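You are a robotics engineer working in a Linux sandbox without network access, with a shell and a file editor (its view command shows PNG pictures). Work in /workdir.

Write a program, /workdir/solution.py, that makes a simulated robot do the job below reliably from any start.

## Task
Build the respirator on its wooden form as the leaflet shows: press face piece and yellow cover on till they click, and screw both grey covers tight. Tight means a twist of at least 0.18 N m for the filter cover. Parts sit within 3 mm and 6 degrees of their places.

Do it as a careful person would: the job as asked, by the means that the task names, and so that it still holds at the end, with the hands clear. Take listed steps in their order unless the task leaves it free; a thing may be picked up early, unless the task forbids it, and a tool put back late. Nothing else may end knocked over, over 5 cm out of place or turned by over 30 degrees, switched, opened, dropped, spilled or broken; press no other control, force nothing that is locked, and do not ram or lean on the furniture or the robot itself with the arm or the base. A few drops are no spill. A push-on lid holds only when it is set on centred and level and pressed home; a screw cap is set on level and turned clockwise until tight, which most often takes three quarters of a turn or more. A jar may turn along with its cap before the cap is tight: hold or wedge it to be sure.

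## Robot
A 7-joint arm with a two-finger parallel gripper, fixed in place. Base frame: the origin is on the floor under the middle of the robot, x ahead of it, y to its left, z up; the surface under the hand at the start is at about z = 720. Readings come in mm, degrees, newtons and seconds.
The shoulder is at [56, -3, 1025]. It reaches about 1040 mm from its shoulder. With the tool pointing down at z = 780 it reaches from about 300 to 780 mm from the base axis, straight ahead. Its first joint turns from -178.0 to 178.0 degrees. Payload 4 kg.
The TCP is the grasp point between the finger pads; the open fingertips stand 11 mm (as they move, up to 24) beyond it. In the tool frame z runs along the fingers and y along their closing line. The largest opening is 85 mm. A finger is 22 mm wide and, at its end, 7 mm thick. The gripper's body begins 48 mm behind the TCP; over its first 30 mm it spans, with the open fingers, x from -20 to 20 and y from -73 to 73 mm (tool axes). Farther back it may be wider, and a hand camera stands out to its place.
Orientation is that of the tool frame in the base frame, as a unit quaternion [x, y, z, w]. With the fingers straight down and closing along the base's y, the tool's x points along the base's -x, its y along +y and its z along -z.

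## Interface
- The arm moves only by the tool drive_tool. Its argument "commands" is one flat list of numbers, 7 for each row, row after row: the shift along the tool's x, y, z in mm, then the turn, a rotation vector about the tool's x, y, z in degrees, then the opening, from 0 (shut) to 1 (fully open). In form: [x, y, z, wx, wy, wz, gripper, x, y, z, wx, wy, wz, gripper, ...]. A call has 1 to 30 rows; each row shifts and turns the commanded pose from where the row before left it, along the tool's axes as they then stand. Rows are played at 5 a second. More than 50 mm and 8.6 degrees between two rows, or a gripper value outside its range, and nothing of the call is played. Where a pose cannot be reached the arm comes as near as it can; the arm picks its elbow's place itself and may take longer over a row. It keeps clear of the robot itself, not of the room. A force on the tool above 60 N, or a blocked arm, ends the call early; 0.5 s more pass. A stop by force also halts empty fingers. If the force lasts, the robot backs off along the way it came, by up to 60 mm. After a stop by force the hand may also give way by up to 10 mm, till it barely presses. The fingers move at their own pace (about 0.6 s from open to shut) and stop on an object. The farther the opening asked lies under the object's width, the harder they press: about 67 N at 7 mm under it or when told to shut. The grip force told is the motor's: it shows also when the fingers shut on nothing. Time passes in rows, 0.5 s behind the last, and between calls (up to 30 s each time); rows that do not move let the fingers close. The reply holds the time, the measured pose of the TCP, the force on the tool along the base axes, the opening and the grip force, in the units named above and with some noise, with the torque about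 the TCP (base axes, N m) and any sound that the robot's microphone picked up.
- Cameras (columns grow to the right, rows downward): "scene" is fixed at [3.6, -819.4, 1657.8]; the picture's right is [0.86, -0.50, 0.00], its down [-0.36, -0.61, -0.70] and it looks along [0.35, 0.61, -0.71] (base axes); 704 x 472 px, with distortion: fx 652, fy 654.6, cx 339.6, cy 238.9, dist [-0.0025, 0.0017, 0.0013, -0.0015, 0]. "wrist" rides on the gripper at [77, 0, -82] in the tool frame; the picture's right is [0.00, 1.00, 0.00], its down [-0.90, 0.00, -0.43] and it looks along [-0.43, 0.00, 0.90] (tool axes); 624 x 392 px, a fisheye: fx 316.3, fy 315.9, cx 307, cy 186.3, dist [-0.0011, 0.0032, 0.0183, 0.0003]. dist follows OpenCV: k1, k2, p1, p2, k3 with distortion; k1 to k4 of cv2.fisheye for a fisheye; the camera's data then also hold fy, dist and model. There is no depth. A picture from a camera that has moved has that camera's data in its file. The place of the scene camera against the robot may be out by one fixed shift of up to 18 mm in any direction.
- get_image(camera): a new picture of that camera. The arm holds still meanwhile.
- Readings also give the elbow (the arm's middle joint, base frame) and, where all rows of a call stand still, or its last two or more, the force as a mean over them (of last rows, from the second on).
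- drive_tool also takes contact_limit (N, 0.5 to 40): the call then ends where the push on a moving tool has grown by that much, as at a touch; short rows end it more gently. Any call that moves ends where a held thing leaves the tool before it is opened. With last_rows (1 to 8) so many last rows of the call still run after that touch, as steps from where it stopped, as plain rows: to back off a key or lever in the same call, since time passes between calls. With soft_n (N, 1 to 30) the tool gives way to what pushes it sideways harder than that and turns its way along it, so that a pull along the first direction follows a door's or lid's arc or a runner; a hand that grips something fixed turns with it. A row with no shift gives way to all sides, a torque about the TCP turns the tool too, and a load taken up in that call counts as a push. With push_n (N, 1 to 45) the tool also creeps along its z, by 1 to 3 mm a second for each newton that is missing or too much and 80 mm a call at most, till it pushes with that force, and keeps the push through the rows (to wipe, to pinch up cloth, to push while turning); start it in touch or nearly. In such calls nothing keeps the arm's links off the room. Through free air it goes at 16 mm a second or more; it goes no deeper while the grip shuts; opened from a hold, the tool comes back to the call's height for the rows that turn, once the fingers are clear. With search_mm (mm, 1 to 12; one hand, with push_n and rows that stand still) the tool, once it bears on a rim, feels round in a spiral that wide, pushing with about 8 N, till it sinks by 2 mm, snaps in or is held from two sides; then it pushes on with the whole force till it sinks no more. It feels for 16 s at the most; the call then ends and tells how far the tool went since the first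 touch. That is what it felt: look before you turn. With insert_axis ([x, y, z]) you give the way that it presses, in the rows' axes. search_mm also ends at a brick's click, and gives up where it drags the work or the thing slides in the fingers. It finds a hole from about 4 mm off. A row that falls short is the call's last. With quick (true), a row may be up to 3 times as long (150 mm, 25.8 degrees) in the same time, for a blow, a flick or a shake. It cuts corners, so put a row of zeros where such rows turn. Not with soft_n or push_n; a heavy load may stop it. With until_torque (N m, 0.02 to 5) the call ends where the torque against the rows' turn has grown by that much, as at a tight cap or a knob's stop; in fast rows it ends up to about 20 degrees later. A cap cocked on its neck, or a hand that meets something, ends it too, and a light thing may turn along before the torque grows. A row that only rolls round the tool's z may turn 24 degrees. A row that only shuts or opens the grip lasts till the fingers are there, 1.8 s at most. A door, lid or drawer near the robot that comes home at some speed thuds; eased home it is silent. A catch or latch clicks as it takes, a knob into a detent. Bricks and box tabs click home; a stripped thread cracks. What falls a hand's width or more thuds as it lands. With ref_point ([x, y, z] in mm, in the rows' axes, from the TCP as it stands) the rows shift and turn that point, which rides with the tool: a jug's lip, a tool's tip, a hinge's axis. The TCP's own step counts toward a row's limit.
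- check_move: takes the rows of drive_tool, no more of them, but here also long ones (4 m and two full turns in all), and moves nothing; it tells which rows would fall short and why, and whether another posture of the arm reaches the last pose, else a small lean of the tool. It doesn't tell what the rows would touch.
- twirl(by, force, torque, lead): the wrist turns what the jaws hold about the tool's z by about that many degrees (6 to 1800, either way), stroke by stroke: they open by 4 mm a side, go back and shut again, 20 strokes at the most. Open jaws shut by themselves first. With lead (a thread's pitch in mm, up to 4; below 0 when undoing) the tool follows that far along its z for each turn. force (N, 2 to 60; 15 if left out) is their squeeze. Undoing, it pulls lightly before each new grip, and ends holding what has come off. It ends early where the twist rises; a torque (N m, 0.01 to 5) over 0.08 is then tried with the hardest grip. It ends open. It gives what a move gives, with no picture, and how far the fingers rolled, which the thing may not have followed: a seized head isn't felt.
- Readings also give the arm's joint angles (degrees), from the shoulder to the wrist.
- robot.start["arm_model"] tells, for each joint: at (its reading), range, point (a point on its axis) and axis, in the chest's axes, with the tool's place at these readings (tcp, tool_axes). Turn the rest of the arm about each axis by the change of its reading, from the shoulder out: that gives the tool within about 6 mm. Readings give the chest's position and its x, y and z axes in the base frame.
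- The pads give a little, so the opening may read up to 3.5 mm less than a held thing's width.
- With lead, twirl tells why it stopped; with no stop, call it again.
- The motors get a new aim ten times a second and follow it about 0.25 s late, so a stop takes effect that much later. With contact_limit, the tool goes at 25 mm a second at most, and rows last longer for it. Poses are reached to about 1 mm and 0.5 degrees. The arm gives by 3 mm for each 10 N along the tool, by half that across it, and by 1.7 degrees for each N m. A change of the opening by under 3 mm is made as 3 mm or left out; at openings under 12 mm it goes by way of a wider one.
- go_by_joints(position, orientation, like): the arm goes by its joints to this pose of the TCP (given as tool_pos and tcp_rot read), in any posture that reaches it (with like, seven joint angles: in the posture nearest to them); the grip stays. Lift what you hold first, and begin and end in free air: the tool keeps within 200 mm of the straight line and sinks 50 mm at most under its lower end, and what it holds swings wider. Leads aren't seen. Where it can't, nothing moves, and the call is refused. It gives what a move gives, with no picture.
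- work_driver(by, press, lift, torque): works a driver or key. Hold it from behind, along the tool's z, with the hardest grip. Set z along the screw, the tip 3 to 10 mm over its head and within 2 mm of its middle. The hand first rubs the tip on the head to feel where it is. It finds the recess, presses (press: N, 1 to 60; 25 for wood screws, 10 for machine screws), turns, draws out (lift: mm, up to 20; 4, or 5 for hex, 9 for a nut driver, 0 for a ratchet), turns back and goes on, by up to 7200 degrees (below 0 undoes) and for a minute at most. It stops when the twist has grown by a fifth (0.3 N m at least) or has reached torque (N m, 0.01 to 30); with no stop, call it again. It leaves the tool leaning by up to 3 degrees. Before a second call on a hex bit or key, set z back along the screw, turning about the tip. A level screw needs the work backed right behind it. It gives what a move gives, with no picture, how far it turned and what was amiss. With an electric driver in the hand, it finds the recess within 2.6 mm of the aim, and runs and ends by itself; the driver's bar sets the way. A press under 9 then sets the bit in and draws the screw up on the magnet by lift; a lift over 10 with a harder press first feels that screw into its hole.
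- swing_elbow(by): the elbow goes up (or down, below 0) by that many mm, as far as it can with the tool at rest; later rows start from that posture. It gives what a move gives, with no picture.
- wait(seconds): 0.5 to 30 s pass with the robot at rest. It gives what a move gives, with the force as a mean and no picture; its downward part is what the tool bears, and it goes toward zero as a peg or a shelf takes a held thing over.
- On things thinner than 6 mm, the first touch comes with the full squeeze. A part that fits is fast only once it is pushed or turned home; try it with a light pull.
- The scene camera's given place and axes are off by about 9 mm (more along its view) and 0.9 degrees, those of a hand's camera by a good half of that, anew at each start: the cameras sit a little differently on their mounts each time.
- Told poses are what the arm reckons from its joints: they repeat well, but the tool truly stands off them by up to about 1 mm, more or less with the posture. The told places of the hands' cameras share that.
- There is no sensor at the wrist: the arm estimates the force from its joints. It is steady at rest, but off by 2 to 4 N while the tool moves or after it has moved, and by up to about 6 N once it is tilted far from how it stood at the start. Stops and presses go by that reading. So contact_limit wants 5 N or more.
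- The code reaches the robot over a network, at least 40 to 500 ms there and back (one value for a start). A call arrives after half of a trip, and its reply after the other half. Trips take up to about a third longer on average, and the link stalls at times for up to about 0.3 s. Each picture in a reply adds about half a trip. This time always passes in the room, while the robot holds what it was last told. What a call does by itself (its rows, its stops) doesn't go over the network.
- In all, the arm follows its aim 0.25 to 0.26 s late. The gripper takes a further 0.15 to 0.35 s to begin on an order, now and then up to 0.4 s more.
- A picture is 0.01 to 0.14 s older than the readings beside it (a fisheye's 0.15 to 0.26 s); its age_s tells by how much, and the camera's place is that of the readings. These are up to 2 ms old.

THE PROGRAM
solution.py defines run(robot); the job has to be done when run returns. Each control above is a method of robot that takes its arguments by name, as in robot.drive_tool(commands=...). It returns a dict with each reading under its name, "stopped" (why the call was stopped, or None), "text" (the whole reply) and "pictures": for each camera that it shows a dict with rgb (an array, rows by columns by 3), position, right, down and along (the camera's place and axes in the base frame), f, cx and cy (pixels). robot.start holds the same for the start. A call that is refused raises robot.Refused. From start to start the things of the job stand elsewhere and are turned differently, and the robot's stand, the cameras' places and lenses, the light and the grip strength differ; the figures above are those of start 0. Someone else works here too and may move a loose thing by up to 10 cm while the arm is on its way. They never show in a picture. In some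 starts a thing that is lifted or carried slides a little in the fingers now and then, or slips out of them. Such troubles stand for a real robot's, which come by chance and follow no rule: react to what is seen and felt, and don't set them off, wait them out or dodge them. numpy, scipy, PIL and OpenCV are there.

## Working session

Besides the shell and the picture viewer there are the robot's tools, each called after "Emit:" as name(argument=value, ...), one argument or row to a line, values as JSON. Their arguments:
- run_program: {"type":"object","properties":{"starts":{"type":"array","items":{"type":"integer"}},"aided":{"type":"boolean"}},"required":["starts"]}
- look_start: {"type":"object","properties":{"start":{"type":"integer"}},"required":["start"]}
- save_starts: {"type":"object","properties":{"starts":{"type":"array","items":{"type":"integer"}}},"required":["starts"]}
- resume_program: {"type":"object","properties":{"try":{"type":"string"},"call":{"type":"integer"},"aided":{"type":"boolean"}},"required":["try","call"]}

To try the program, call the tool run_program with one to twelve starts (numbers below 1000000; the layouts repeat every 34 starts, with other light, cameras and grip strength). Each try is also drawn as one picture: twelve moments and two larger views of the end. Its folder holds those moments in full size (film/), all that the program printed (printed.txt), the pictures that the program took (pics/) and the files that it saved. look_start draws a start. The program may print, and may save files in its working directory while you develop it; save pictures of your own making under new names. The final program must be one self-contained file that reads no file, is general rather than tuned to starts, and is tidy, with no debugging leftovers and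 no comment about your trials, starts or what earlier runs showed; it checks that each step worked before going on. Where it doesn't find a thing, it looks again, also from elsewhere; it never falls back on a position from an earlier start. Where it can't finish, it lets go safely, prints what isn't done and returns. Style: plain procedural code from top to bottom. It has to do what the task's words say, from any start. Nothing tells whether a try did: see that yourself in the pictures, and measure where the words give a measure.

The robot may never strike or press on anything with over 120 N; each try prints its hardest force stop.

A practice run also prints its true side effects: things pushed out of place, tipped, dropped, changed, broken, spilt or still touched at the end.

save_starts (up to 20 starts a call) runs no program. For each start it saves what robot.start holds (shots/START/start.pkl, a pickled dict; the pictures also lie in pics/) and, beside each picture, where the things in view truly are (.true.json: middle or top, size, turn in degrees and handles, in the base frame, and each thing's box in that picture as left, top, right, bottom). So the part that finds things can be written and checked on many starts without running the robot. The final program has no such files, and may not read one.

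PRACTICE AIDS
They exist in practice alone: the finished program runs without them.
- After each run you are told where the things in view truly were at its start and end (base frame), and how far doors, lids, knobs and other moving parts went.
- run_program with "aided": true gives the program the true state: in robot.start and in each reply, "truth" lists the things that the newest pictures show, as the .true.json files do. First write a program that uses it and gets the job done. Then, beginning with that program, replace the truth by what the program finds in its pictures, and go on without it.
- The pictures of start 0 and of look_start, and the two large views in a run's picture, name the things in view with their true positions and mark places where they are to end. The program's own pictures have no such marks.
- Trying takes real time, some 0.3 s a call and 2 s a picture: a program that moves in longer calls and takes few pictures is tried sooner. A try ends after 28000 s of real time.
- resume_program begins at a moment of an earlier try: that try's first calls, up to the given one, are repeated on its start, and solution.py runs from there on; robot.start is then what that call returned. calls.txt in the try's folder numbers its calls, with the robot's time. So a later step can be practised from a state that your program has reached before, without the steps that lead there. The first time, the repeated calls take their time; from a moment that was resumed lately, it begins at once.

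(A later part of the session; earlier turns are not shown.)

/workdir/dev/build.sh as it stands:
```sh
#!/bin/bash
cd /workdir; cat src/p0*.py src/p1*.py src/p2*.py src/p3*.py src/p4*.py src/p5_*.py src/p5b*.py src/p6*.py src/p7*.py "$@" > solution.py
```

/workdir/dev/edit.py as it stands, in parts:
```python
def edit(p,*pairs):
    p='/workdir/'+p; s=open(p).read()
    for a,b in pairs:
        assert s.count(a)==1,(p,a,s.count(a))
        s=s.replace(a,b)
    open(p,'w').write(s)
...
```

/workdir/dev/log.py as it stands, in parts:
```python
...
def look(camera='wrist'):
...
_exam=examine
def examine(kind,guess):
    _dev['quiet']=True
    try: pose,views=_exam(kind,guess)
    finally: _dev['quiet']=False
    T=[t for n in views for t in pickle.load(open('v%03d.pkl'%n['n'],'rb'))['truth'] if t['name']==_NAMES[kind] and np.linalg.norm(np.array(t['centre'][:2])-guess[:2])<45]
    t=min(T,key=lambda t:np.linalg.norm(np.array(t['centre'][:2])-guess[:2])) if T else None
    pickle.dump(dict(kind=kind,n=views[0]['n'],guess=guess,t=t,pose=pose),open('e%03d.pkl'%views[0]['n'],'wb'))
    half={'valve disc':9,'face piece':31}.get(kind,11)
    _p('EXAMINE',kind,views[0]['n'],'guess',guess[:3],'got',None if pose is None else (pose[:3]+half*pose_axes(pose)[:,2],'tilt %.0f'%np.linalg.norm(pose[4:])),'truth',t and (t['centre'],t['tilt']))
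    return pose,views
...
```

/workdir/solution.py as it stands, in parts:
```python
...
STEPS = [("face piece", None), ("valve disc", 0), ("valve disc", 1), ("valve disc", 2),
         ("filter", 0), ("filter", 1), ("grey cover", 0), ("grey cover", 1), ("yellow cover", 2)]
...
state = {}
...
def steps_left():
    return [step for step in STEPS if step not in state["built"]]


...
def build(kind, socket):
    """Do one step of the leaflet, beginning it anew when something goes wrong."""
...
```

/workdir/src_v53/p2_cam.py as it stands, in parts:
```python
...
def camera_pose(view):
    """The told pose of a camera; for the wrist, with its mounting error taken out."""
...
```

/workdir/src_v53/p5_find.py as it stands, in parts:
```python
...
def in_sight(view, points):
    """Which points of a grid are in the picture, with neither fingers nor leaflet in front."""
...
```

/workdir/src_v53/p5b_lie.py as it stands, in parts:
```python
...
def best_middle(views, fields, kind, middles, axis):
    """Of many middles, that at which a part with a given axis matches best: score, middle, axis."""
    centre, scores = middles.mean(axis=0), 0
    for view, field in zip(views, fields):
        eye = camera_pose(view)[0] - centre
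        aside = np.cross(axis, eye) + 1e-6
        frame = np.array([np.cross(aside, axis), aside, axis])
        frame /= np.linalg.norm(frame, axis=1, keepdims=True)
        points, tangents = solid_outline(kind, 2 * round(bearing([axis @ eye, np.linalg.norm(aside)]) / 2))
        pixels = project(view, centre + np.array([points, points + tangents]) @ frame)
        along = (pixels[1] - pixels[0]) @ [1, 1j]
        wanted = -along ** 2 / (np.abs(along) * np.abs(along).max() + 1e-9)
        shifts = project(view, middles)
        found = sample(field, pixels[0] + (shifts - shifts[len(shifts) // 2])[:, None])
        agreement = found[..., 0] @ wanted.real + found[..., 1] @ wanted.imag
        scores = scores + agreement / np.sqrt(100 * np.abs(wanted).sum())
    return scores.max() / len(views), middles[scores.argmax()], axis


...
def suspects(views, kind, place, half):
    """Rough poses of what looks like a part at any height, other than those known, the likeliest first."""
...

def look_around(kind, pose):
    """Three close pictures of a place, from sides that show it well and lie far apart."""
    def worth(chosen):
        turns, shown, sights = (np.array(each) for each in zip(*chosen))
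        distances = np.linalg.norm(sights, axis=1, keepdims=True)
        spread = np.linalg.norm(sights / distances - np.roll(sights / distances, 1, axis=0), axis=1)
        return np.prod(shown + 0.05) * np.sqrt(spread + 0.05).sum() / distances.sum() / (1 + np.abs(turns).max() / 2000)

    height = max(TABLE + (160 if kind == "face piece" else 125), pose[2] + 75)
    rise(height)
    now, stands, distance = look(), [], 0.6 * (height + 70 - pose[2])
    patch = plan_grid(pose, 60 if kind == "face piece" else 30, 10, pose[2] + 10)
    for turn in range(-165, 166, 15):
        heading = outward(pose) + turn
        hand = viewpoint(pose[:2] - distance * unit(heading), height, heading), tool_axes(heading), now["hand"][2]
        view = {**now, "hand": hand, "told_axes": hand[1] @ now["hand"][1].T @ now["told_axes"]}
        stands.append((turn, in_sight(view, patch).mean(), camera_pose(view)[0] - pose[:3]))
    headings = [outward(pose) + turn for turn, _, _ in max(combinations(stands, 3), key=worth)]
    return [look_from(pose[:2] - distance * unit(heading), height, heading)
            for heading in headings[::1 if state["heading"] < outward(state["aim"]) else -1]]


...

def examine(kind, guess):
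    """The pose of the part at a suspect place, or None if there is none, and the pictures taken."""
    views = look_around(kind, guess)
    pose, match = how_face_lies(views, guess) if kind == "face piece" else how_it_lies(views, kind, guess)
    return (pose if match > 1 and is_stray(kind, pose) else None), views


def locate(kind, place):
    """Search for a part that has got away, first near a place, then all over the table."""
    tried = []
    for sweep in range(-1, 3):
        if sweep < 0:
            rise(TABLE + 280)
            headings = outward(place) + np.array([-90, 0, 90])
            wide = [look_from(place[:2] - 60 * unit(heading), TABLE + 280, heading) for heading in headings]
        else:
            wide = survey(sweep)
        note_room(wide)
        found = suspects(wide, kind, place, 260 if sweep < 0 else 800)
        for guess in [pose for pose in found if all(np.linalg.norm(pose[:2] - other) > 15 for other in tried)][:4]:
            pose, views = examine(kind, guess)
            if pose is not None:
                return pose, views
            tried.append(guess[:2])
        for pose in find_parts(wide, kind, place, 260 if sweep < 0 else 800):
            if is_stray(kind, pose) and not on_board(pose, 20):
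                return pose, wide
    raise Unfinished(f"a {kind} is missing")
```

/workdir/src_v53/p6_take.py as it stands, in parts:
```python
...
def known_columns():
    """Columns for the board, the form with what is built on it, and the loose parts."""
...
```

```bash
cd /workdir && cat src/p1_arm.py src/p2_cam.py
```

```text
# ---------------------------------------------------------------- the arm

def tool_axes(heading, lean=0.0):
    """Fingers down; a positive lean swings their tips toward the heading."""
    return rotation([0, 0, heading]) @ rotation([0, -lean, 0]) @ np.diag([-1.0, 1.0, -1.0])


def tip_length(opening):
    """How far the fingertips stand beyond the TCP at an opening."""
    return np.interp(opening, [0, 13, 25, 38, 50, 59, 72, 85], [24, 24.3, 23.9, 22.8, 21, 19, 15.5, 11])


def listen(reply):
    sounds = [line for line in reply["text"].splitlines() if line.startswith("heard")]
    state["heard"] += sounds
    state["popped"] |= any("pop" in line for line in sounds)
    return reply


def heard(*sounds):
    return any(sound in line for line in state["heard"] for sound in sounds)


def note(reply):
    state["reply"] = reply
    state["at"] = np.array(reply["tool_pos"], float)
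    state["axes"] = Rotation.from_quat(reply["tcp_rot"]).as_matrix()
    return listen(reply)


def outward(place):
    """The heading at which the wrist is in the middle of its range over a place."""
    return bearing(place[:2] - state["shoulder"][:2]) + 180


def adopt_pose():
    """Take the measured pose as the commanded one, with the wrist's winding."""
    axes, roll = state["axes"], state["reply"]["joint angles"][6]
    heading = bearing(axes[:, 1]) - 90
    turn = wrap(heading - outward(state["at"]))
    if abs(turn) > 90 and turn * roll < 0:
        turn += 360 * np.sign(roll)
    state["aim"], state["aim_axes"] = state["at"].copy(), axes
    state["heading"] = outward(state["at"]) + turn
    state["lean"] = np.degrees(np.arcsin(axes[:2, 2] @ unit(heading)))


def move(place=None, heading=None, lean=None, opening=None, step=40.0, rest=0, **options):
    """Go in a straight line; the heading is reached the way that the wrist allows."""
    start, axes = state["aim"], state["aim_axes"]
    place = start if place is None else np.array(place, float)
    heading = state["heading"] + (0 if heading is None else wrap(heading - state["heading"]))
    if abs(heading - outward(place)) > 188:
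        heading = outward(place) + wrap(heading - outward(place))
    lean = state["lean"] if lean is None else lean
    if opening is not None:
        state["opening"] = opening
    way, turn, tip = place - start, heading - state["heading"], lean - state["lean"]
    askew = Rotation.from_matrix(axes @ tool_axes(state["heading"], state["lean"]).T).as_rotvec(degrees=True)
    count = int(np.ceil(max(np.linalg.norm(way) / step, (np.hypot(turn, tip) + np.linalg.norm(askew)) / 8, 1)))
    rows, poses, reached = [], [axes], start
    for done in np.arange(1, count + 1) / count:
        plain = tool_axes(state["heading"] + turn * done, state["lean"] + tip * done)
        poses.append(rotation(askew * (1 - done)) @ plain)
        spin = Rotation.from_matrix(poses[-2].T @ poses[-1]).as_rotvec(degrees=True)
        shift = np.round((start + way * done - reached) @ poses[-2], 1)  # the arm takes whole tenths of a mm
        reached = reached + poses[-2] @ shift
        rows.append([*shift, *spin, state["opening"] / 85])
    rows += [[0, 0, 0, 0, 0, 0, state["opening"] / 85]] * rest
    for first in range(0, len(rows), 30):
        commands = [float(value) for row in rows[first:first + 30] for value in row]
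        reply = note(state["robot"].drive_tool(commands=commands, **options))
        if reply["stopped"]:
            break
    state.update(aim=reached, aim_axes=poses[-1], heading=heading, lean=lean)
    short = np.linalg.norm(state["at"] - place) > 4 + 0.35 * np.linalg.norm(reply["ft_force"])
    if reply["stopped"] or "push_n" in options:
        if abs(turn) + abs(tip) > 1 or "until_torque" in options:
            adopt_pose()
        elif "push_n" in options or np.linalg.norm(way) < 0.5:
            state["aim"] = state["at"].copy()
        else:
            state["aim"] = start + way * (way @ (state["at"] - start)) / (way @ way)
    elif short or "out of reach" in reply["text"]:
        adopt_pose()
    return reply


def rise(height, **options):
    return move([*state["aim"][:2], height], **options)


def reachable(place, axes):
    """Whether elbow and wrist stay well within their ranges at a pose of the tool."""
    upper, fore, hand = state["links"]
    way = place - hand * axes[:, 2] - state["shoulder"]
    elbow = np.degrees(np.arccos(np.clip((way @ way - upper ** 2 - fore ** 2) / (2 * upper * fore), -1, 1)))
    slope = bearing([np.hypot(*way[:2]), way[2]]) - bearing(fore * unit(0) + upper * unit(elbow))
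    forearm = [*(unit(slope)[0] * unit(bearing(way))), unit(slope)[1]]
    return 26 < elbow < 142 and axes[:, 2] @ forearm > np.cos(np.radians(112))


def measure_arm(start):
    """The place of the shoulder, and the lengths of upper arm, forearm and hand."""
    model = start["arm_model"]
    points = np.array(model["point"]) + start["chest position"]
    state["shoulder"] = np.array([*points[0, :2], points[1, 2]])
    state["links"] = np.linalg.norm(np.diff([*model["point"][1:6:2], model["tcp"]], axis=0), axis=1)


def unwind(place):
    """Go by the joints into the plain posture, elbow up and camera outward."""
    heading = outward(place)
    try:
        note(state["robot"].go_by_joints(
            position=[float(value) for value in place],
            orientation=Rotation.from_matrix(tool_axes(heading)).as_quat().tolist(),
            like=[float(heading - 180), 20.0, 0.0, 85.0, 0.0, 75.0, 0.0]))
    except state["robot"].Refused:
        move(place, heading, 0)
        return
    state.update(aim=np.array(place, float), aim_axes=tool_axes(heading), heading=heading, lean=0.0)


# ---------------------------------------------------------------- pictures

def make_view(picture):
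    """A picture with its colours referred to the white of the table."""
    left, _, right = np.linalg.svd(np.array([picture["right"], picture["down"], picture["along"]], float).T)
    rgb = picture["rgb"].astype(np.float32)
    least = rgb.min(axis=2)
    rgb /= np.median(rgb[least >= np.percentile(least, 88)], axis=0)
    return {**picture, "told_axes": left @ right, "rgb": rgb, "tone": np.sqrt(rgb + 0.01),
            "hsv": cv2.cvtColor(cv2.GaussianBlur(rgb, (0, 0), 0.7), cv2.COLOR_RGB2HSV),
            "hand": (state["at"], state["axes"], state["reply"]["grip_width"])}


def look(camera="wrist"):
    return make_view(listen(state["robot"].get_image(camera=camera))["pictures"][camera])


def camera_pose(view):
    """The told pose of a camera; for the wrist, with its mounting error taken out."""
    axes = view["told_axes"]
    if view["model"] != "fisheye":
        return np.array(view["position"], float), axes
    place = view["hand"][0] + view["hand"][1] @ CAMERA_AT
    return place + axes @ state["mount"][:3], axes @ rotation(state["mount"][3:])


def project(view, points):
    place, axes = camera_pose(view)
    local = (points - place) @ axes
    across, k = np.hypot(local[..., 0], local[..., 1]) + 1e-9, view["dist"]
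    if view["model"] == "fisheye":
        angle = np.arctan2(across, local[..., 2])
        square = angle * angle
        scale = angle * (1 + square * (k[0] + square * (k[1] + square * (k[2] + square * k[3])))) / across
    else:
        scale = 1 / np.maximum(local[..., 2], 1)
    return np.stack([view["cx"] + view["f"] * scale * local[..., 0],
                     view["cy"] + view["fy"] * scale * local[..., 1]], axis=-1)


def sample(image, pixels, method=cv2.INTER_LINEAR):
    pixels = pixels.astype(np.float32)
    return cv2.remap(image, pixels[..., 0], pixels[..., 1], method)


def open_part(view):
    """Where the picture shows the room and not the fingers."""
    if "open" not in view:
        view["open"] = np.zeros(view["rgb"].shape[:2], np.float32)
        view["open"][4:-4, 4:-4] = 1
        if view["model"] == "fisheye":
            place, axes, opening = view["hand"]
            tip, inner = tip_length(opening), opening / 2
            for side in (-1, 1):
                for shape in ([(inner - 1, tip), (inner + 8, tip), (inner - 1, -25), (inner + 8, -25)],
                              [(inner + 5, tip - 12), (inner + 16, tip - 12), (inner, -30), (inner + 22, -30)]):
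                    corners = np.array([[x, side * y, z] for y, z in shape for x in (-11.5, 11.5)])
                    hull = cv2.convexHull(project(view, place + corners @ axes.T).astype(np.int32))
                    cv2.fillConvexPoly(view["open"], hull, 0)
            knuckles = int(project(view, place + axes @ [15, inner, tip - 34])[1])
            columns = np.abs(np.arange(view["open"].shape[1]) - view["cx"]) > 2.4 * inner
            view["open"][knuckles:, columns] = 0
    return view["open"]


def coloured(view, colour):
    hue, saturation, value = cv2.split(view["hsv"])
    if colour == "ribbed":
        window = cv2.getStructuringElement(cv2.MORPH_ELLIPSE, (9, 9))
        streaked = cv2.erode(value, window) < 0.68 * cv2.dilate(value, window)
        mask = (saturation * value < 0.1) & (value < 0.74) & streaked
    elif colour == "grey":
        mask = (saturation * value < 0.1) & (value > 0.25) & (value < 0.74)
    elif colour == "dull":
        mask = (saturation * value < 0.08) & (value > 0.15) & (value < 0.6)
    elif colour == "black":
        mask = (value < 0.5) & (saturation * value < 0.07)
    elif colour == "bright":
        mask = saturation * value > 0.14
    elif colour == "white":
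        mask = (saturation < 0.16) & (value > 0.62)
    else:
        low, high, least = COLOURS[colour]
        mask = (hue > low) & (hue < high) & (saturation > least) & (value > 0.08)
    return mask.astype(np.float32)


def plan_grid(centre, half, pitch, height):
    steps = np.arange(-half, half + 1e-6, pitch)
    x, y = np.meshgrid(centre[0] + steps, centre[1] + steps)
    return np.stack([x, y, np.full_like(x, height)], axis=-1)


def share(plan, seen, shape):
    """For each place, the share of a shape laid there that has a colour, and that is seen."""
    shape = shape.astype(np.float32) / shape.sum()
    cover = cv2.filter2D(seen, -1, shape, borderType=cv2.BORDER_CONSTANT)
    return cv2.filter2D(plan * seen, -1, shape, borderType=cv2.BORDER_CONSTANT) / np.maximum(cover, 0.05), cover


def spot_form(view):
    """Score and rough pose of the wooden square that is best seen in a picture."""
    grid = plan_grid([450, 0], 800, 5, TABLE + BOARD_THICK)
    pixels = project(view, grid)
    wood, seen = sample(coloured(view, "wood"), pixels), sample(open_part(view), pixels)
    local, best = plan_grid([0, 0], 165, 5, 0)[..., :2], (0.0, None)
    for turn in range(0, 90, 5):
        reach = np.maximum(np.abs(local @ unit(turn)), np.abs(local @ unit(turn + 90)))
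        inside, cover = share(wood, seen, reach < BOARD_HALF)
        around, cover_around = share(wood, seen, (reach > BOARD_HALF) & (reach < BOARD_HALF + 30))
        score = (inside - 1.5 * around) * (cover > 0.7) * (cover_around > 0.6)
        if score.max() > best[0]:
            x, y, _ = grid.reshape(-1, 3)[score.argmax()]
            best = (score.max(), np.array([x, y, TABLE, turn, 0, 0]))
    return best
```

```bash
cd /workdir && cat dev/t14.py; cat dev/res.py; cat dev/drop.py; grep -h "how_it_lies" -A1 runs/04[0-9]_*/log.txt runs/05*/log.txt | grep -B1 "EXAMINE.*got None" | sed -E 's/ +/ /g' | cut -c1-170 | tail -70
```

```text
import sys,glob,pickle,os,time
os.environ['OMP_NUM_THREADS']='1'; os.environ['OPENBLAS_NUM_THREADS']='1'
import numpy as np
from multiprocessing import Pool
src=''.join(open(f).read() for f in sorted(glob.glob('/workdir/src/p*.py'),key=lambda f:f.replace('p5_','p5a')))
for a,b in zip(sys.argv[2::2],sys.argv[3::2]): assert a in src,a; src=src.replace(a,b)
G={}; exec(src,G); state=G['state']; G['cv2'].setNumThreads(1)
KIND=sys.argv[1]
N={"valve disc":"valve disc","filter":"pleated filter","grey cover":"filter cover","yellow cover":"outlet cover","face piece":"respirator face piece"}
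def job(f):
    e=pickle.load(open(f,'rb')); views=[]; T=[]
    for n in range(e['n'],e['n']+3):
        d=pickle.load(open(os.path.dirname(f)+'/v%03d.pkl'%n,'rb'))
        state.clear(); state.update(d['st']); state['at'],state['axes'],w=d['hand']; state['reply']={'grip_width':w}
        views.append(G['make_view'](d['pic'])); T+=[t for t in d['truth'] if t['name']==N[KIND]]
    t0=time.time(); pose,m=G['how_it_lies'](views,KIND,e['guess']); mid=pose[:3]+G['SOLIDS'][KIND][1]*G['pose_axes'](pose)[:,2]
    t=min(T,key=lambda t:np.linalg.norm(np.array(t['centre'][:2])-e['guess'][:2])) if T else None
    off=np.linalg.norm(np.array(t['centre'][:2])-e['guess'][:2]) if t else 999
    err=min([np.linalg.norm(np.array(t['centre'])-mid) for t in T]+[999])
    return (f[14:],m,off,err,t and t['tilt'],np.linalg.norm(pose[4:]),mid[2],time.time()-t0,pose)
fs=[f for f in sorted(glob.glob('/workdir/runs/0[2-9]*/e*.pkl')) if pickle.load(open(f,'rb'))['kind']==KIND]
with Pool(2) as p: R=p.map(job,fs)
pickle.dump(R,open('/workdir/dev/t14_%s.pkl'%KIND[:4],'wb'))
good=[r for r in R if r[3]<6]; bad=[r for r in R if r[3]>=6]
print('time %.1f'%np.mean([r[7] for r in R]),len(good),len(bad))
print('GOOD',' '.join('%.2f(t%d%s)'%(r[1],r[4],'' if abs(r[4]-r[5])<12 else '!%d'%r[5]) for r in sorted(good,key=lambda r:r[1])))
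print('MISSED',' '.join('%.2f(off%d,t%d)'%(r[1],r[2],r[4]) for r in sorted(bad,key=lambda r:-r[1]) if r[2]<45))
print('FALSE',' '.join('%.2f(t%d,z%d)'%(r[1],r[5],r[6]) for r in sorted(bad,key=lambda r:-r[1])[:14] if r[2]>=45))

def run(robot):
    state.clear()
    state.update(robot=robot, heard=[],opening=85,popped=False)
    note(robot.start)
    src,n,steps=open('/workdir/dev/res.txt').read().strip().split(',')
    state.update({k:v for k,v in pickle.load(open('/workdir/runs/%s/v%03d.pkl'%(src,int(n)),'rb'))['st'].items() if v is not None})
    state.pop('held',None)
    adopt_pose()
    try:
        for kind,socket in STEPS[len(state['built']):][:int(steps)]:
            build(kind,socket)
            if state['popped']: press_face()
        go_home(); print('done')
    except Exception: traceback.print_exc()

_bring=bring_over
_rng=np.random.default_rng()
_dropped=set()
def bring_over(kind,socket):
    if (kind,socket) in _dropped or kind not in DROP_KINDS: return _bring(kind,socket)
    _dropped.add((kind,socket))
    target,pose,turn=socket_pose(socket),held_pose(),state['form'][3]
    away=pose[:2]-state['form'][:2]
    gate=state['form'][:2]+min(175 if kind=='face piece' else 150,np.linalg.norm(away))*unit(bearing(away))
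    carry([*pose[:2],TABLE+45],step=15)
    carry([*gate,TABLE+45],turn)
    carry([*gate,TABLE+(62 if kind=='face piece' else 102)],step=15)
    f=_rng.uniform(0.0,1.0)
    way=target[:2]-gate; n=max(1,int(round(f*np.linalg.norm(way)/25)))
    d=state['aim_axes'].T@np.array([*(way/np.linalg.norm(way)*25),0])
    rows=[[*d,0,0,0,state['opening']/85]]*(n-1)+[[*d,0,0,0,(GRIPS[kind][2]+12)/85]]*2
    note(state['robot'].drive_tool(commands=[float(x) for r in rows for x in r])); adopt_pose()
    _p('DROPPED',kind,'f %.1f'%f)
    raise Setback('dropped on purpose')
DROP_KINDS=['valve disc']
 292.5 how_it_lies [[{},{},{}],valve disc,[469.7 485.2 760. 0. 0. 0. ]] -> [[ 473.5 466.8 777.9 0. -122.1 62.5],0.86]
 292.5 EXAMINE valve disc 41 guess [469.7 485.2 760. ] got None truth ([472.0, 463.0, 788.0], 0)
--
 405.1 how_it_lies [[{},{},{}],valve disc,[563.1 401.2 748. 0. 0. 0. ]] -> [[542. 398.5 769.2 0. 48.5 113. ],0.56]
 405.1 EXAMINE valve disc 60 guess [563.1 401.2 748. ] got None truth ([534.0, 402.0, 788.0], 0)
--
 255.9 how_it_lies [[{},{},{}],valve disc,[478.3 473.5 712. 0. 0. 0. ]] -> [[481.3 476.2 733.2 0. 104.5 -27.3],0.77]
 255.9 EXAMINE valve disc 34 guess [478.3 473.5 712. ] got None truth ([479.0, 469.0, 730.0], 108)
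--
 587.8 how_it_lies [[{},{},{}],grey cover,[483.4 300.1 736. 0. 0. 0. ]] -> [[466.4 269.3 762.4 0. -4.7 -56.6],0.39]
 587.8 EXAMINE grey cover 81 guess [483.4 300.1 736. ] got None truth None
```

```bash
cd /workdir && for k in "valve disc" "filter" "yellow cover" "grey cover"; do echo "== $k"; timeout 550 python3 dev/t14.py "$k" 2>&1 | cut -c1-700; done
```

```text
== valve disc
time 1.5 92 25
GOOD 0.45(t0) 0.77(t108) 1.32(t106) 1.39(t106) 1.42(t106) 1.43(t106) 1.43(t106) 1.44(t106) 1.46(t118) 1.46(t106) 1.46(t118) 1.46(t118) 1.48(t118) 1.49(t118) 1.49(t118) 1.49(t118) 1.49(t118) 1.50(t118) 1.50(t118) 1.51(t118) 1.51(t118) 1.52(t118) 1.52(t132) 1.53(t118) 1.54(t118) 1.54(t0) 1.54(t118) 1.55(t119) 1.57(t132) 1.57(t132) 1.57(t0) 1.57(t118) 1.57(t118) 1.58(t118) 1.58(t118) 1.60(t132) 1.61(t118) 1.61(t118) 1.62(t118) 1.62(t118) 1.62(t0) 1.63(t118) 1.63(t0) 1.65(t132) 1.68(t132) 1.70(t0) 1.70(t118) 1.72(t0) 1.72(t33) 1.73(t0) 1.74(t0) 1.76(t0) 1.77(t118) 1.78(t0) 1.78(t0) 1.79(t0) 1.80(t0) 1.82(t0) 1.82(t0) 1.82(t0) 1.82(t0) 1.83(t0) 1.83(t0) 1.83(t0) 1.83(t0) 1.84(t21) 1.84(t0) 1.85(t
MISSED 1.72(off5,t118) 1.70(off5,t132) 1.67(off6,t132) 1.66(off4,t132) 1.65(off6,t132) 1.65(off3,t132) 1.62(off6,t118) 1.62(off4,t118) 1.58(off5,t118) 1.52(off4,t118) 1.51(off5,t132) 1.46(off3,t132) 1.45(off9,t106) 1.42(off2,t106) 1.39(off2,t106) 1.39(off3,t106) 1.37(off2,t105) 0.87(off22,t0) 0.86(off22,t0) 0.86(off25,t0) 0.79(off23,t0) 0.56(off29,t0) 0.54(off28,t0) 0.49(off23,t0)
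FALSE 
== filter
time 2.1 35 0
GOOD 1.30(t20) 1.34(t0) 1.34(t15) 1.34(t0) 1.38(t0) 1.38(t8) 1.39(t0) 1.41(t0) 1.42(t0) 1.42(t14) 1.43(t0) 1.44(t5) 1.46(t0) 1.47(t0) 1.47(t0) 1.48(t0) 1.50(t0) 1.51(t0) 1.51(t4) 1.51(t0) 1.53(t0) 1.53(t0) 1.53(t0) 1.54(t0) 1.56(t0) 1.57(t0) 1.57(t0) 1.57(t0) 1.58(t0) 1.59(t0) 1.60(t0) 1.60(t0) 1.60(t0) 1.61(t0) 1.63(t0)
MISSED 
FALSE 
== yellow cover
time 2.2 28 1
GOOD 1.23(t0) 1.27(t0) 1.28(t0) 1.29(t0) 1.30(t0) 1.31(t0) 1.33(t0) 1.34(t90) 1.34(t0) 1.34(t90) 1.35(t90) 1.36(t90) 1.36(t90) 1.37(t90) 1.37(t90) 1.37(t90) 1.38(t90) 1.39(t90) 1.41(t90) 1.43(t180) 1.44(t180) 1.51(t90) 1.51(t180) 1.54(t180) 1.55(t90) 1.56(t180) 1.58(t90) 1.63(t90)
MISSED 
FALSE 1.56(t180,z732)
== grey cover
time 6.9 52 35
GOOD 1.07(t90) 1.12(t90) 1.16(t90) 1.16(t90) 1.19(t35) 1.19(t90) 1.21(t90) 1.21(t90) 1.24(t90) 1.24(t90) 1.24(t90) 1.26(t180) 1.28(t0) 1.28(t180) 1.29(t180) 1.29(t180) 1.29(t180) 1.29(t180) 1.29(t180) 1.30(t180) 1.30(t180) 1.31(t0) 1.31(t0) 1.31(t180) 1.31(t0) 1.31(t180) 1.32(t180) 1.33(t0) 1.33(t180) 1.34(t0) 1.34(t180) 1.35(t0) 1.35(t0) 1.36(t0) 1.36(t0) 1.37(t0) 1.37(t0) 1.37(t0) 1.38(t170) 1.38(t0) 1.38(t0) 1.39(t90) 1.39(t0) 1.39(t0) 1.40(t0) 1.40(t0) 1.40(t0) 1.42(t0) 1.43(t0) 1.43(t0) 1.47(t0) 1.48(t0)
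MISSED 
FALSE 1.24(t180,z732) 0.94(t101,z761) 0.94(t77,z748) 0.93(t111,z760) 0.92(t93,z749) 0.85(t111,z761) 0.79(t109,z735) 0.78(t107,z758) 0.77(t86,z749) 0.75(t107,z759) 0.74(t66,z748) 0.74(t63,z751) 0.70(t107,z760) 0.68(t72,z721)
```

```bash
cd /workdir && cp -r src src_v54 && cat dev/edit.py && python3 - <<'E'
import sys; sys.path.insert(0,'dev')
from edit import edit
edit('src/p5b_lie.py',
('''def look_around(kind, pose):
    """Three close pictures of a place, from sides that show it well and lie far apart."""''',
'''def past_the_work(eye, points):
    """Which points can be seen from an eye, with neither the form nor a known part in front."""
    columns = np.array(known_columns())
    rays = (points + np.linspace(0.05, 0.45, 12)[:, None, None, None] * (eye - points))[..., None, :]
    within = np.linalg.norm(rays[..., :2] - columns[:, :2], axis=-1) < columns[:, 3]
    return ~(within & (rays[..., 2] < columns[:, 2])).any(axis=(0, -1))


def look_around(kind, pose, slant):
    """Three close pictures of a place, at a slant, from sides that show it well and lie far apart."""'''),
("now, stands, distance = look(), [], 0.6 * (height + 70 - pose[2])","now, stands, distance = look(), [], slant * (height + 70 - pose[2])"),
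("""        stands.append((turn, in_sight(view, patch).mean(), camera_pose(view)[0] - pose[:3]))
""","""        eye = camera_pose(view)[0]
        stands.append((turn, (in_sight(view, patch) * past_the_work(eye, patch)).mean(), eye - pose[:3]))
"""),
('''def examine(kind, guess):
    """The pose of the part at a suspect place, or None if there is none, and the pictures taken."""
    views = look_around(kind, guess)
''','''def examine(kind, guess, slant):
    """The pose of the part at a suspect place, or None if there is none, and the pictures taken."""
    views = look_around(kind, guess, slant)
'''),
('''    """Search for a part that has got away, first near a place, then all over the table."""
    tried = []
''','''    """Search for a part that has got away, first near a place, then all over the table.

    A suspect place that comes up again is looked at from more steeply above.
    """
    def times_tried(guess):
        return sum(np.linalg.norm(guess[:2] - other) < 15 for other in tried)

    tried = []
'''),
('''        found = suspects(wide, kind, place, 260 if sweep < 0 else 800)
        for guess in [pose for pose in found if all(np.linalg.norm(pose[:2] - other) > 15 for other in tried)][:4]:
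            pose, views = examine(kind, guess)
''','''        for guess in sorted(suspects(wide, kind, place, 260 if sweep < 0 else 800), key=times_tried)[:4]:
            pose, views = examine(kind, guess, 0.6 * 0.75 ** times_tried(guess))
'''))
edit('dev/log.py',("def examine(kind,guess):","def examine(kind,guess,slant):"),("_exam(kind,guess)","_exam(kind,guess,slant)"))
E
grep -n "def viewpoint" -A22 src/p4_survey.py; grep -n "thud" -B1 -A2 runs/054_start138/calls.txt | cut -c1-220 | head; awk '{print}' runs/054_start138/calls.txt | grep -nE " 2(1[4-9]|2[0-9])\.[0-9]" | cut -c1-160
```

```text
def edit(p,*pairs):
    p='/workdir/'+p; s=open(p).read()
    for a,b in pairs:
        assert s.count(a)==1,(p,a,s.count(a))
        s=s.replace(a,b)
    open(p,'w').write(s)
def swap(p,start,end,new):
    p='/workdir/'+p; s=open(p).read(); a=s.index(start); b=s.index(end,a+1) if end else len(s)
    open(p,'w').write(s[:a]+new+s[b:])
32:def viewpoint(place, height, heading):
33-    """Where the hand stands to have its camera over a place, or as near to that as the arm reaches."""
34-    axes = tool_axes(heading)
35-    target = in_the_open(np.array([*(place - (axes @ CAMERA_AT)[:2]), height]))
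36-    for _ in range(60):
37-        if reachable(target, axes):
38-            break
39-        away = target[:2] - state["shoulder"][:2]
40-        target[:2] += 8 * np.sign(450 - np.linalg.norm(away)) * away / np.linalg.norm(away)
41-    return target
42-
43-
44-def look_from(place, height, heading):
45-    move(viewpoint(place, height, heading), heading, 0, rest=1)
46-    return look()
47-
48-
49-def find_form(start):
50-    """Rough pose of the form: from the first pictures, else from a sweep over the table."""
51-    score, form = max((spot_form(make_view(picture)) for picture in start["pictures"].values()), key=lambda f: f[0])
52-    directions = [20, 45, -10, -35]
53-    for _ in range(len(directions) + 1):
54-        place = form[:2] if score > 0.55 else state["shoulder"][:2] + 480 * unit(directions.pop(0))
124:124 214.8 s drive_tool
125:125 217.2 s drive_tool
126:126 219.0 s drive_tool
127:127 221.6 s drive_tool
128:128 223.3 s drive_tool
129:129 224.7 s drive_tool
130:130 225.7 s drive_tool
131:131 227.2 s drive_tool
132:132 229.2 s drive_tool
```

```bash
cd /workdir && python3 - <<'E'
import sys; sys.path.insert(0,'dev')
from edit import edit
edit('dev/res.py',("""        for kind,socket in STEPS[len(state['built']):][:int(steps)]:
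            build(kind,socket)
""","""        for _ in range(int(steps)):
            build(*steps_left()[0])
"""))
E
echo "054_start138,30,1" > dev/res.txt; dev/build.sh dev/log.py dev/res.py; tail -5 solution.py
```

```text
        for _ in range(int(steps)):
            build(*steps_left()[0])
            if state['popped']: press_face()
        go_home(); print('done')
    except Exception: traceback.print_exc()
```

Emit:
resume_program(
  try="054_start138",
  call=131,
  aided=true,
)

```text
start 138: the program ran to its end; ended at 390 s after 94 calls; force stops 0; side effects: none; picture: runs/055_start138/film.png
truly, at the start (base frame, mm): valve disc middle [498.0, 536.0, 729.0], turned -130.0 degrees; valve disc middle [487.0, 715.0, 729.0], turned -132.0 degrees; valve disc middle [432.0, 496.0, 729.0], turned -38.0 degrees; pleated filter middle [387.0, 358.0, 731.0], turned -168.0 degrees; pleated filter middle [714.0, 177.0, 731.0], turned -20.0 degrees; respirator face piece middle [248.0, 534.0, 751.0], turned 51.0 degrees; filter cover middle [574.0, 245.0, 732.0], turned -96.0 degrees; filter cover middle [839.0, 311.0, 732.0], turned 108.0 degrees; outlet cover middle [649.0, 287.0, 731.0], turned -22.0 degrees; respirator leaflet middle [682.0, 560.0, 853.0], turned -44.0 degrees
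truly, at the end (base frame, mm): valve disc middle [570.0, 367.0, 788.0], turned -156.0 degrees; valve disc middle [503.0, 360.0, 788.0], turned -25.0 degrees; valve disc middle [507.0, 429.0, 788.0], turned 4.0 degrees; pleated filter middle [387.0, 358.0, 731.0], turned -168.0 degrees; pleated filter middle [714.0, 177.0, 731.0], turned -20.0 degrees; respirator face piece middle [537.0, 395.0, 764.0], turned -45.0 degrees; filter cover middle [574.0, 245.0, 732.0], turned -96.0 degrees; filter cover middle [839.0, 311.0, 732.0], turned 108.0 degrees; outlet cover middle [649.0, 287.0, 731.0], turned -22.0 degrees; respirator leaflet middle [682.0, 560.0, 853.0], turned -44.0 degrees; glove pack middle [771.0, 92.0, 739.0], turned 44.0 degrees
While setting the valve disc up: the held thing left the tool.
done
```

```bash
cd /workdir && dev/L runs/055_start138/log.txt | tail -30; grep how_it runs/055_start138/log.txt | cut -c1-200
```

```text
 289.1 EXAMINE valve disc 11 guess [481.3 468.4 724. ] got (([479.1, 468.8, 731.5]), 'tilt 108') truth ([479.0, 469.0, 730.0], 108)
 289.1 plan_righting [valve disc,[481.3 477.1 734.2 0. 104.5 -27.3],arr,[]] -> [[475. 474.7 763.3],165.35,-15,0,18,2.40]
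 303.6 width valve disc 2.4 29.4
 307.9 reply [416.1 495.9 864.3] F [-0.2, -0.6, 1.3] Tz 0.02 w 0.0 | in row 6: the held thing left the tool | thud []
 307.9 set_down [0] RAISES Setback('the held thing left the tool')
 341.6 EXAMINE valve disc 18 guess [381. 460.8 724. ] got (([380. , 460.8, 730. ]), 'tilt 0') truth ([380.0, 461.0, 729.0], 0)
 341.6 recover [valve disc] -> [380. 460.8 720. 0. 0. 0. ]
 362.2 width valve disc 6.3 34.6
 369.1 check_hold [{}] -> 1.06
 375.4 probe valve disc 0.20 0.10 [ 0.2 -0. ] [0.6, -0.6, 1.2]
 377.1 lower [valve disc,2] -> True
 385.9 inspect [valve disc,2] -> [[502.2 359.6 780.4 45. -0.5 1.8],True]
 385.9 placed truth [503.0, 360.0, 788.0] 0 [779.0, 797.0]
 289.1 how_it_lies [[{},{},{}],valve disc,[481.3 468.4 724. 0. 0. 0. ]] -> [[481.3 477.1 734.2 0. 104.5 -27.3],1.44]
 341.6 how_it_lies [[{},{},{}],valve disc,[381. 460.8 724. 0. 0. 0. ]] -> [[380. 460.8 721. 0. 0. 0. ],1.79]
```

```bash
cd /workdir && sed -i "s/^DROP_KINDS=.*/DROP_KINDS=['valve disc','yellow cover','filter']/" dev/drop.py && dev/build.sh dev/log.py dev/drop.py
```

```text
(no output)
```

Emit:
run_program(
  starts=[141,142,143,144,145,146],
  aided=true,
)

```text
start 141: the program ran to its end; ended at 568 s after 350 calls; force stops 0; side effects: none; picture: runs/056_start141/film.png
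truly, at the start (base frame, mm): valve disc middle [361.0, 566.0, 729.0], turned -174.0 degrees; valve disc middle [680.0, 391.0, 729.0], turned -93.0 degrees; valve disc middle [452.0, 270.0, 729.0], turned -41.0 degrees; pleated filter middle [729.0, 236.0, 731.0], turned -18.0 degrees; pleated filter middle [652.0, 318.0, 731.0], turned -175.0 degrees; respirator face piece middle [251.0, 500.0, 751.0], turned -34.0 degrees; filter cover middle [365.0, 299.0, 732.0], turned 65.0 degrees; filter cover middle [552.0, 264.0, 732.0], turned -20.0 degrees; outlet cover middle [585.0, 530.0, 731.0], turned -75.0 degrees
truly, at the end (base frame, mm): valve disc middle [361.0, 566.0, 729.0], turned -174.0 degrees; valve disc middle [680.0, 391.0, 729.0], turned -93.0 degrees; valve disc middle [434.0, 348.0, 729.0], turned 120.0 degrees; pleated filter middle [729.0, 236.0, 731.0], turned -18.0 degrees; pleated filter middle [652.0, 318.0, 731.0], turned -175.0 degrees; respirator face piece middle [501.0, 430.0, 764.0], turned -45.0 degrees; filter cover middle [365.0, 299.0, 732.0], turned 65.0 degrees; filter cover middle [552.0, 264.0, 732.0], turned -20.0 degrees; outlet cover middle [585.0, 530.0, 731.0], turned -75.0 degrees; glove pack middle [735.0, 127.0, 739.0], turned 44.0 degrees; respirator leaflet middle [758.0, 619.0, 853.0], turned -46.0 degrees
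Beginning again with the valve disc: dropped on purpose.
While setting the valve disc up: the fingers did not shut on the valve disc.
While setting the valve disc up: the fingers did not shut on the valve disc.
While setting the valve disc up: the fingers did not shut on the valve disc.
While setting the valve disc up: the fingers did not shut on the valve disc.
While setting the valve disc up: the fingers did not shut on the valve disc.
While setting the valve disc up: the fingers did not shut on the valve disc.
While setting the valve disc up: the fingers did not shut on the valve disc.
While setting the valve disc up: the fingers did not shut on the valve disc.
While setting the valve disc up: the fingers did not shut on the valve disc.
While setting the valve disc up: the fingers did not shut on the valve disc.
Stopped: a fallen valve disc could not be set up again. Not put on: valve disc, valve disc, valve disc, filter, filter, grey cover, grey cover, yellow cover.
mount [ 0.7 -2.  -3.5 -0.8 -0.  -0.3] form [501.8 431.3  44.9]

start 142: the program ran to its end; ended at 1255 s after 781 calls; force stops 0; side effects: none; picture: runs/056_start142/film.png
truly, at the start (base frame, mm): valve disc middle [439.0, 440.0, 729.0], turned -8.0 degrees; valve disc middle [466.0, 383.0, 729.0], turned 139.0 degrees; valve disc middle [582.0, 67.0, 729.0], turned -4.0 degrees; pleated filter middle [662.0, -14.0, 731.0], turned -35.0 degrees; pleated filter middle [729.0, 219.0, 731.0], turned 16.0 degrees; respirator face piece middle [273.0, 382.0, 751.0], turned -147.0 degrees; filter cover middle [477.0, 52.0, 732.0], turned -29.0 degrees; filter cover middle [790.0, 97.0, 732.0], turned 128.0 degrees; outlet cover middle [392.0, 294.0, 731.0], turned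 4.0 degrees; respirator leaflet middle [731.0, 455.0, 853.0], turned -46.0 degrees; glove pack middle [771.0, -49.0, 739.0], turned 44.0 degrees
truly, at the end (base frame, mm): valve disc middle [501.0, 220.0, 788.0], turned 35.0 degrees; pleated filter middle [570.0, 225.0, 794.0], turned 100.0 degrees; pleated filter middle [508.0, 288.0, 794.0], turned 99.0 degrees; respirator face piece middle [536.0, 254.0, 764.0], turned -46.0 degrees; filter cover middle [508.0, 288.0, 796.0], turned -3.0 degrees; filter cover middle [569.0, 225.0, 796.0], turned 168.0 degrees; outlet cover middle [502.0, 220.0, 790.0], turned -177.0 degrees; respirator leaflet middle [731.0, 455.0, 853.0], turned -46.0 degrees; glove pack middle [771.0, -49.0, 739.0], turned 44.0 degrees
truly, parts that move: brown carton left wall turns from 90 (shut) to 0 (open) degrees: 2 at the start, 2 to 2 on the way, 2 at the end; brown carton left bottom flap turns from 90 (shut) to 0 (open) degrees: 0 at the start, 0 to 0 on the way, 0 at the end; brown carton front bottom flap turns from 90 (shut) to 0 (open) degrees: 0 at the start, 0 to 0 on the way, 0 at the end; brown carton left top flap turns from 90 (shut) to 0 (open) degrees: 0 at the start, 0 to 0 on the way, 0 at the end; brown carton front top flap turns from 90 (shut) to 0 (open) degrees: 0 at the start, 0 to 0 on the way, 0 at the end
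Beginning again with the valve disc: dropped on purpose.
Beginning again with the valve disc: dropped on purpose.
Beginning again with the valve disc: dropped on purpose.
Beginning again with the filter: dropped on purpose.
Beginning again with the filter: dropped on purpose.
Beginning again with the yellow cover: dropped on purpose.
The respirator is built.
mount [ 0.4 -1.7  0.8 -0.1  0.3  0.5] form [538.4 255.6  44.9]

start 143: the program ran to its end; ended at 1655 s after 866 calls; force stops 0; side effects: none; picture: runs/056_start143/film.png
truly, at the start (base frame, mm): valve disc middle [687.0, 327.0, 729.0], turned 57.0 degrees; valve disc middle [275.0, 602.0, 729.0], turned -100.0 degrees; valve disc middle [345.0, 268.0, 729.0], turned 165.0 degrees; pleated filter middle [324.0, 193.0, 731.0], turned -65.0 degrees; pleated filter middle [592.0, 51.0, 731.0], turned 40.0 degrees; respirator face piece middle [271.0, 370.0, 751.0], turned -41.0 degrees; filter cover middle [815.0, 174.0, 732.0], turned 127.0 degrees; filter cover middle [658.0, 158.0, 732.0], turned -135.0 degrees; outlet cover middle [744.0, 230.0, 731.0], turned -104.0 degrees; glove pack middle [735.0, -14.0, 739.0], turned 44.0 degrees; thermometer box middle [806.0, -85.0, 740.0], turned 46.0 degrees
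truly, at the end (base frame, mm): valve disc middle [466.0, 255.0, 788.0], turned 103.0 degrees; pleated filter middle [473.0, 323.0, 794.0], turned -51.0 degrees; pleated filter middle [535.0, 260.0, 794.0], turned -20.0 degrees; respirator face piece middle [501.0, 289.0, 764.0], turned -45.0 degrees; filter cover middle [534.0, 260.0, 796.0], turned 157.0 degrees; filter cover middle [473.0, 323.0, 796.0], turned -117.0 degrees; outlet cover middle [466.0, 255.0, 790.0], turned 105.0 degrees; respirator leaflet middle [711.0, 513.0, 853.0], turned -43.0 degrees; glove pack middle [735.0, -14.0, 739.0], turned 44.0 degrees
truly, parts that move: brown carton left top flap turns from 90 (shut) to 0 (open) degrees: 0 at the start, 0 to 0 on the way, 0 at the end; brown carton left wall turns from 90 (shut) to 0 (open) degrees: 2 at the start, 2 to 2 on the way, 2 at the end; brown carton front top flap turns from 90 (shut) to 0 (open) degrees: 0 at the start, 0 to 0 on the way, 0 at the end; brown carton left bottom flap turns from 90 (shut) to 0 (open) degrees: 0 at the start, 0 to 0 on the way, 0 at the end; brown carton front bottom flap turns from 90 (shut) to 0 (open) degrees: 0 at the start, 0 to 0 on the way, 0 at the end
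Beginning again with the valve disc: dropped on purpose.
Beginning again with the valve disc: dropped on purpose.
Beginning again with the valve disc: dropped on purpose.
Beginning again with the filter: dropped on purpose.
Beginning again with the filter: dropped on purpose.
Beginning again with the yellow cover: dropped on purpose.
The respirator is built.
mount [-0.5 -0.6 -1.9 -0.5 -0.1  0.6] form [502.5 289.7  44.9]

start 144: the program ran to its end; ended at 707 s after 403 calls; force stops 0; side effects: none; picture: runs/056_start144/film.png
truly, at the start (base frame, mm): valve disc middle [395.0, 328.0, 729.0], turned 10.0 degrees; valve disc middle [470.0, 424.0, 729.0], turned -139.0 degrees; valve disc middle [442.0, 506.0, 729.0], turned 25.0 degrees; pleated filter middle [679.0, 128.0, 731.0], turned 10.0 degrees; pleated filter middle [582.0, 51.0, 731.0], turned 102.0 degrees; respirator face piece middle [305.0, 415.0, 751.0], turned 150.0 degrees; filter cover middle [383.0, 241.0, 732.0], turned -128.0 degrees; filter cover middle [457.0, 66.0, 732.0], turned 89.0 degrees; outlet cover middle [725.0, 67.0, 731.0], turned -70.0 degrees; glove pack middle [771.0, -49.0, 739.0], turned 44.0 degrees; thermometer box middle [841.0, -120.0, 740.0], turned 46.0 degrees
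truly, at the end (base frame, mm): valve disc middle [508.0, 288.0, 788.0], turned 73.0 degrees; valve disc middle [570.0, 226.0, 788.0], turned 159.0 degrees; valve disc middle [501.0, 278.0, 796.0], turned -1.0 degrees; pleated filter middle [679.0, 128.0, 731.0], turned 10.0 degrees; pleated filter middle [582.0, 51.0, 731.0], turned 102.0 degrees; respirator face piece middle [537.0, 254.0, 764.0], turned -45.0 degrees; filter cover middle [383.0, 241.0, 732.0], turned -128.0 degrees; filter cover middle [457.0, 66.0, 732.0], turned 89.0 degrees; outlet cover middle [725.0, 67.0, 731.0], turned -70.0 degrees; respirator leaflet middle [788.0, 394.0, 853.0], turned -51.0 degrees
truly, parts that move: brown carton left bottom flap turns from 90 (shut) to 0 (open) degrees: 0 at the start, 0 to 0 on the way, 0 at the end; brown carton left wall turns from 90 (shut) to 0 (open) degrees: 2 at the start, 2 to 2 on the way, 2 at the end; brown carton left top flap turns from 90 (shut) to 0 (open) degrees: 0 at the start, 0 to 0 on the way, 0 at the end; brown carton front bottom flap turns from 90 (shut) to 0 (open) degrees: 0 at the start, 0 to 0 on the way, 0 at the end
Beginning again with the valve disc: dropped on purpose.
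Beginning again with the valve disc: dropped on purpose.
Beginning again with the valve disc: dropped on purpose.
Stopped: a valve disc is missing. Not put on: valve disc, filter, filter, grey cover, grey cover, yellow cover.
mount [ 2.   6.2 -2.8  0.1  0.4 -0. ] form [536.5 255.2  45. ]

start 145: the program ran to its end; ended at 887 s after 489 calls; force stops 0; side effects: rp filter0 on the floor; picture: runs/056_start145/film.png
truly, at the start (base frame, mm): valve disc middle [573.0, 66.0, 729.0], turned 47.0 degrees; valve disc middle [652.0, 178.0, 729.0], turned 46.0 degrees; valve disc middle [612.0, -320.0, 729.0], turned -106.0 degrees; pleated filter middle [309.0, -75.0, 731.0], turned 111.0 degrees; pleated filter middle [325.0, -446.0, 731.0], turned -9.0 degrees; respirator face piece middle [376.0, 93.0, 751.0], turned 39.0 degrees; filter cover middle [417.0, -376.0, 732.0], turned -39.0 degrees; filter cover middle [351.0, -227.0, 732.0], turned -106.0 degrees; outlet cover middle [601.0, -441.0, 731.0], turned -135.0 degrees; glove pack middle [460.0, -530.0, 739.0], turned -1.0 degrees; respirator leaflet middle [797.0, -222.0, 853.0], turned -88.0 degrees; thermometer box middle [460.0, -630.0, 740.0], turned 1.0 degrees
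truly, at the end (base frame, mm): valve disc middle [512.0, -194.0, 788.0], turned 147.0 degrees; valve disc middle [460.0, -151.0, 788.0], turned 13.0 degrees; valve disc middle [512.0, -106.0, 788.0], turned -123.0 degrees; pleated filter middle [325.0, -446.0, 731.0], turned -9.0 degrees; respirator face piece middle [509.0, -150.0, 764.0], turned -90.0 degrees; filter cover middle [417.0, -376.0, 732.0], turned -39.0 degrees; filter cover middle [351.0, -227.0, 732.0], turned -106.0 degrees; outlet cover middle [601.0, -441.0, 731.0], turned -135.0 degrees; respirator leaflet middle [797.0, -222.0, 853.0], turned -88.0 degrees
truly, parts that move: brown carton left top flap turns from 90 (shut) to 0 (open) degrees: 0 at the start, 0 to 0 on the way, 0 at the end; brown carton left wall turns from 90 (shut) to 0 (open) degrees: 2 at the start, 2 to 2 on the way, 2 at the end; brown carton left bottom flap turns from 90 (shut) to 0 (open) degrees: 0 at the start, 0 to 0 on the way, 0 at the end; brown carton front bottom flap turns from 90 (shut) to 0 (open) degrees: 0 at the start, 0 to 0 on the way, 0 at the end
Beginning again with the valve disc: dropped on purpose.
Beginning again with the valve disc: dropped on purpose.
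Beginning again with the valve disc: dropped on purpose.
Beginning again with the filter: dropped on purpose.
Stopped: a filter is missing. Not put on: filter, filter, grey cover, grey cover, yellow cover.
mount [ 5.8  0.3  4.8  0.   0.1 -0.1] form [ 510.1 -149.9    0. ]

start 146: the program ran to its end; ended at 1290 s after 830 calls; force stops 0; side effects: none; picture: runs/056_start146/film.png
truly, at the start (base frame, mm): valve disc middle [376.0, 379.0, 729.0], turned -56.0 degrees; valve disc middle [392.0, 587.0, 729.0], turned -127.0 degrees; valve disc middle [402.0, 226.0, 729.0], turned 133.0 degrees; pleated filter middle [790.0, 199.0, 731.0], turned -157.0 degrees; pleated filter middle [629.0, 144.0, 731.0], turned -135.0 degrees; respirator face piece middle [259.0, 312.0, 751.0], turned 44.0 degrees; filter cover middle [462.0, 500.0, 732.0], turned 36.0 degrees; filter cover middle [476.0, 59.0, 732.0], turned -108.0 degrees; outlet cover middle [698.0, 182.0, 731.0], turned 111.0 degrees; respirator leaflet middle [672.0, 513.0, 853.0], turned -45.0 degrees
truly, at the end (base frame, mm): valve disc middle [466.0, 255.0, 788.0], turned -140.0 degrees; pleated filter middle [534.0, 260.0, 794.0], turned -78.0 degrees; pleated filter middle [473.0, 323.0, 794.0], turned -7.0 degrees; respirator face piece middle [501.0, 289.0, 764.0], turned -46.0 degrees; filter cover middle [473.0, 323.0, 796.0], turned 21.0 degrees; filter cover middle [534.0, 260.0, 796.0], turned -83.0 degrees; respirator leaflet middle [672.0, 513.0, 853.0], turned -45.0 degrees
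truly, parts that move: brown carton left wall turns from 90 (shut) to 0 (open) degrees: 2 at the start, 2 to 2 on the way, 2 at the end; brown carton left top flap turns from 90 (shut) to 0 (open) degrees: 0 at the start, 0 to 0 on the way, 0 at the end; brown carton left bottom flap turns from 90 (shut) to 0 (open) degrees: 0 at the start, 0 to 0 on the way, 0 at the end; brown carton front bottom flap turns from 90 (shut) to 0 (open) degrees: 0 at the start, 0 to 0 on the way, 0 at the end; brown carton front top flap turns from 90 (shut) to 0 (open) degrees: 0 at the start, 0 to 0 on the way, 0 at the end
Beginning again with the face piece: the held thing left the tool.
Beginning again with the valve disc: dropped on purpose.
Beginning again with the valve disc: the valve disc is not where it was seen.
Beginning again with the valve disc: dropped on purpose.
Beginning again with the valve disc: the valve disc slipped out of the fingers.
Beginning again with the filter: dropped on purpose.
Beginning again with the filter: the held thing left the tool.
Beginning again with the filter: the filter slipped out of the fingers.
Beginning again with the yellow cover: dropped on purpose.
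Stopped: a yellow cover is missing. Not put on: yellow cover.
mount [ 1.1 -3.3 -1.2 -0.1  0.5 -0. ] form [501.5 289.9  45. ]
```

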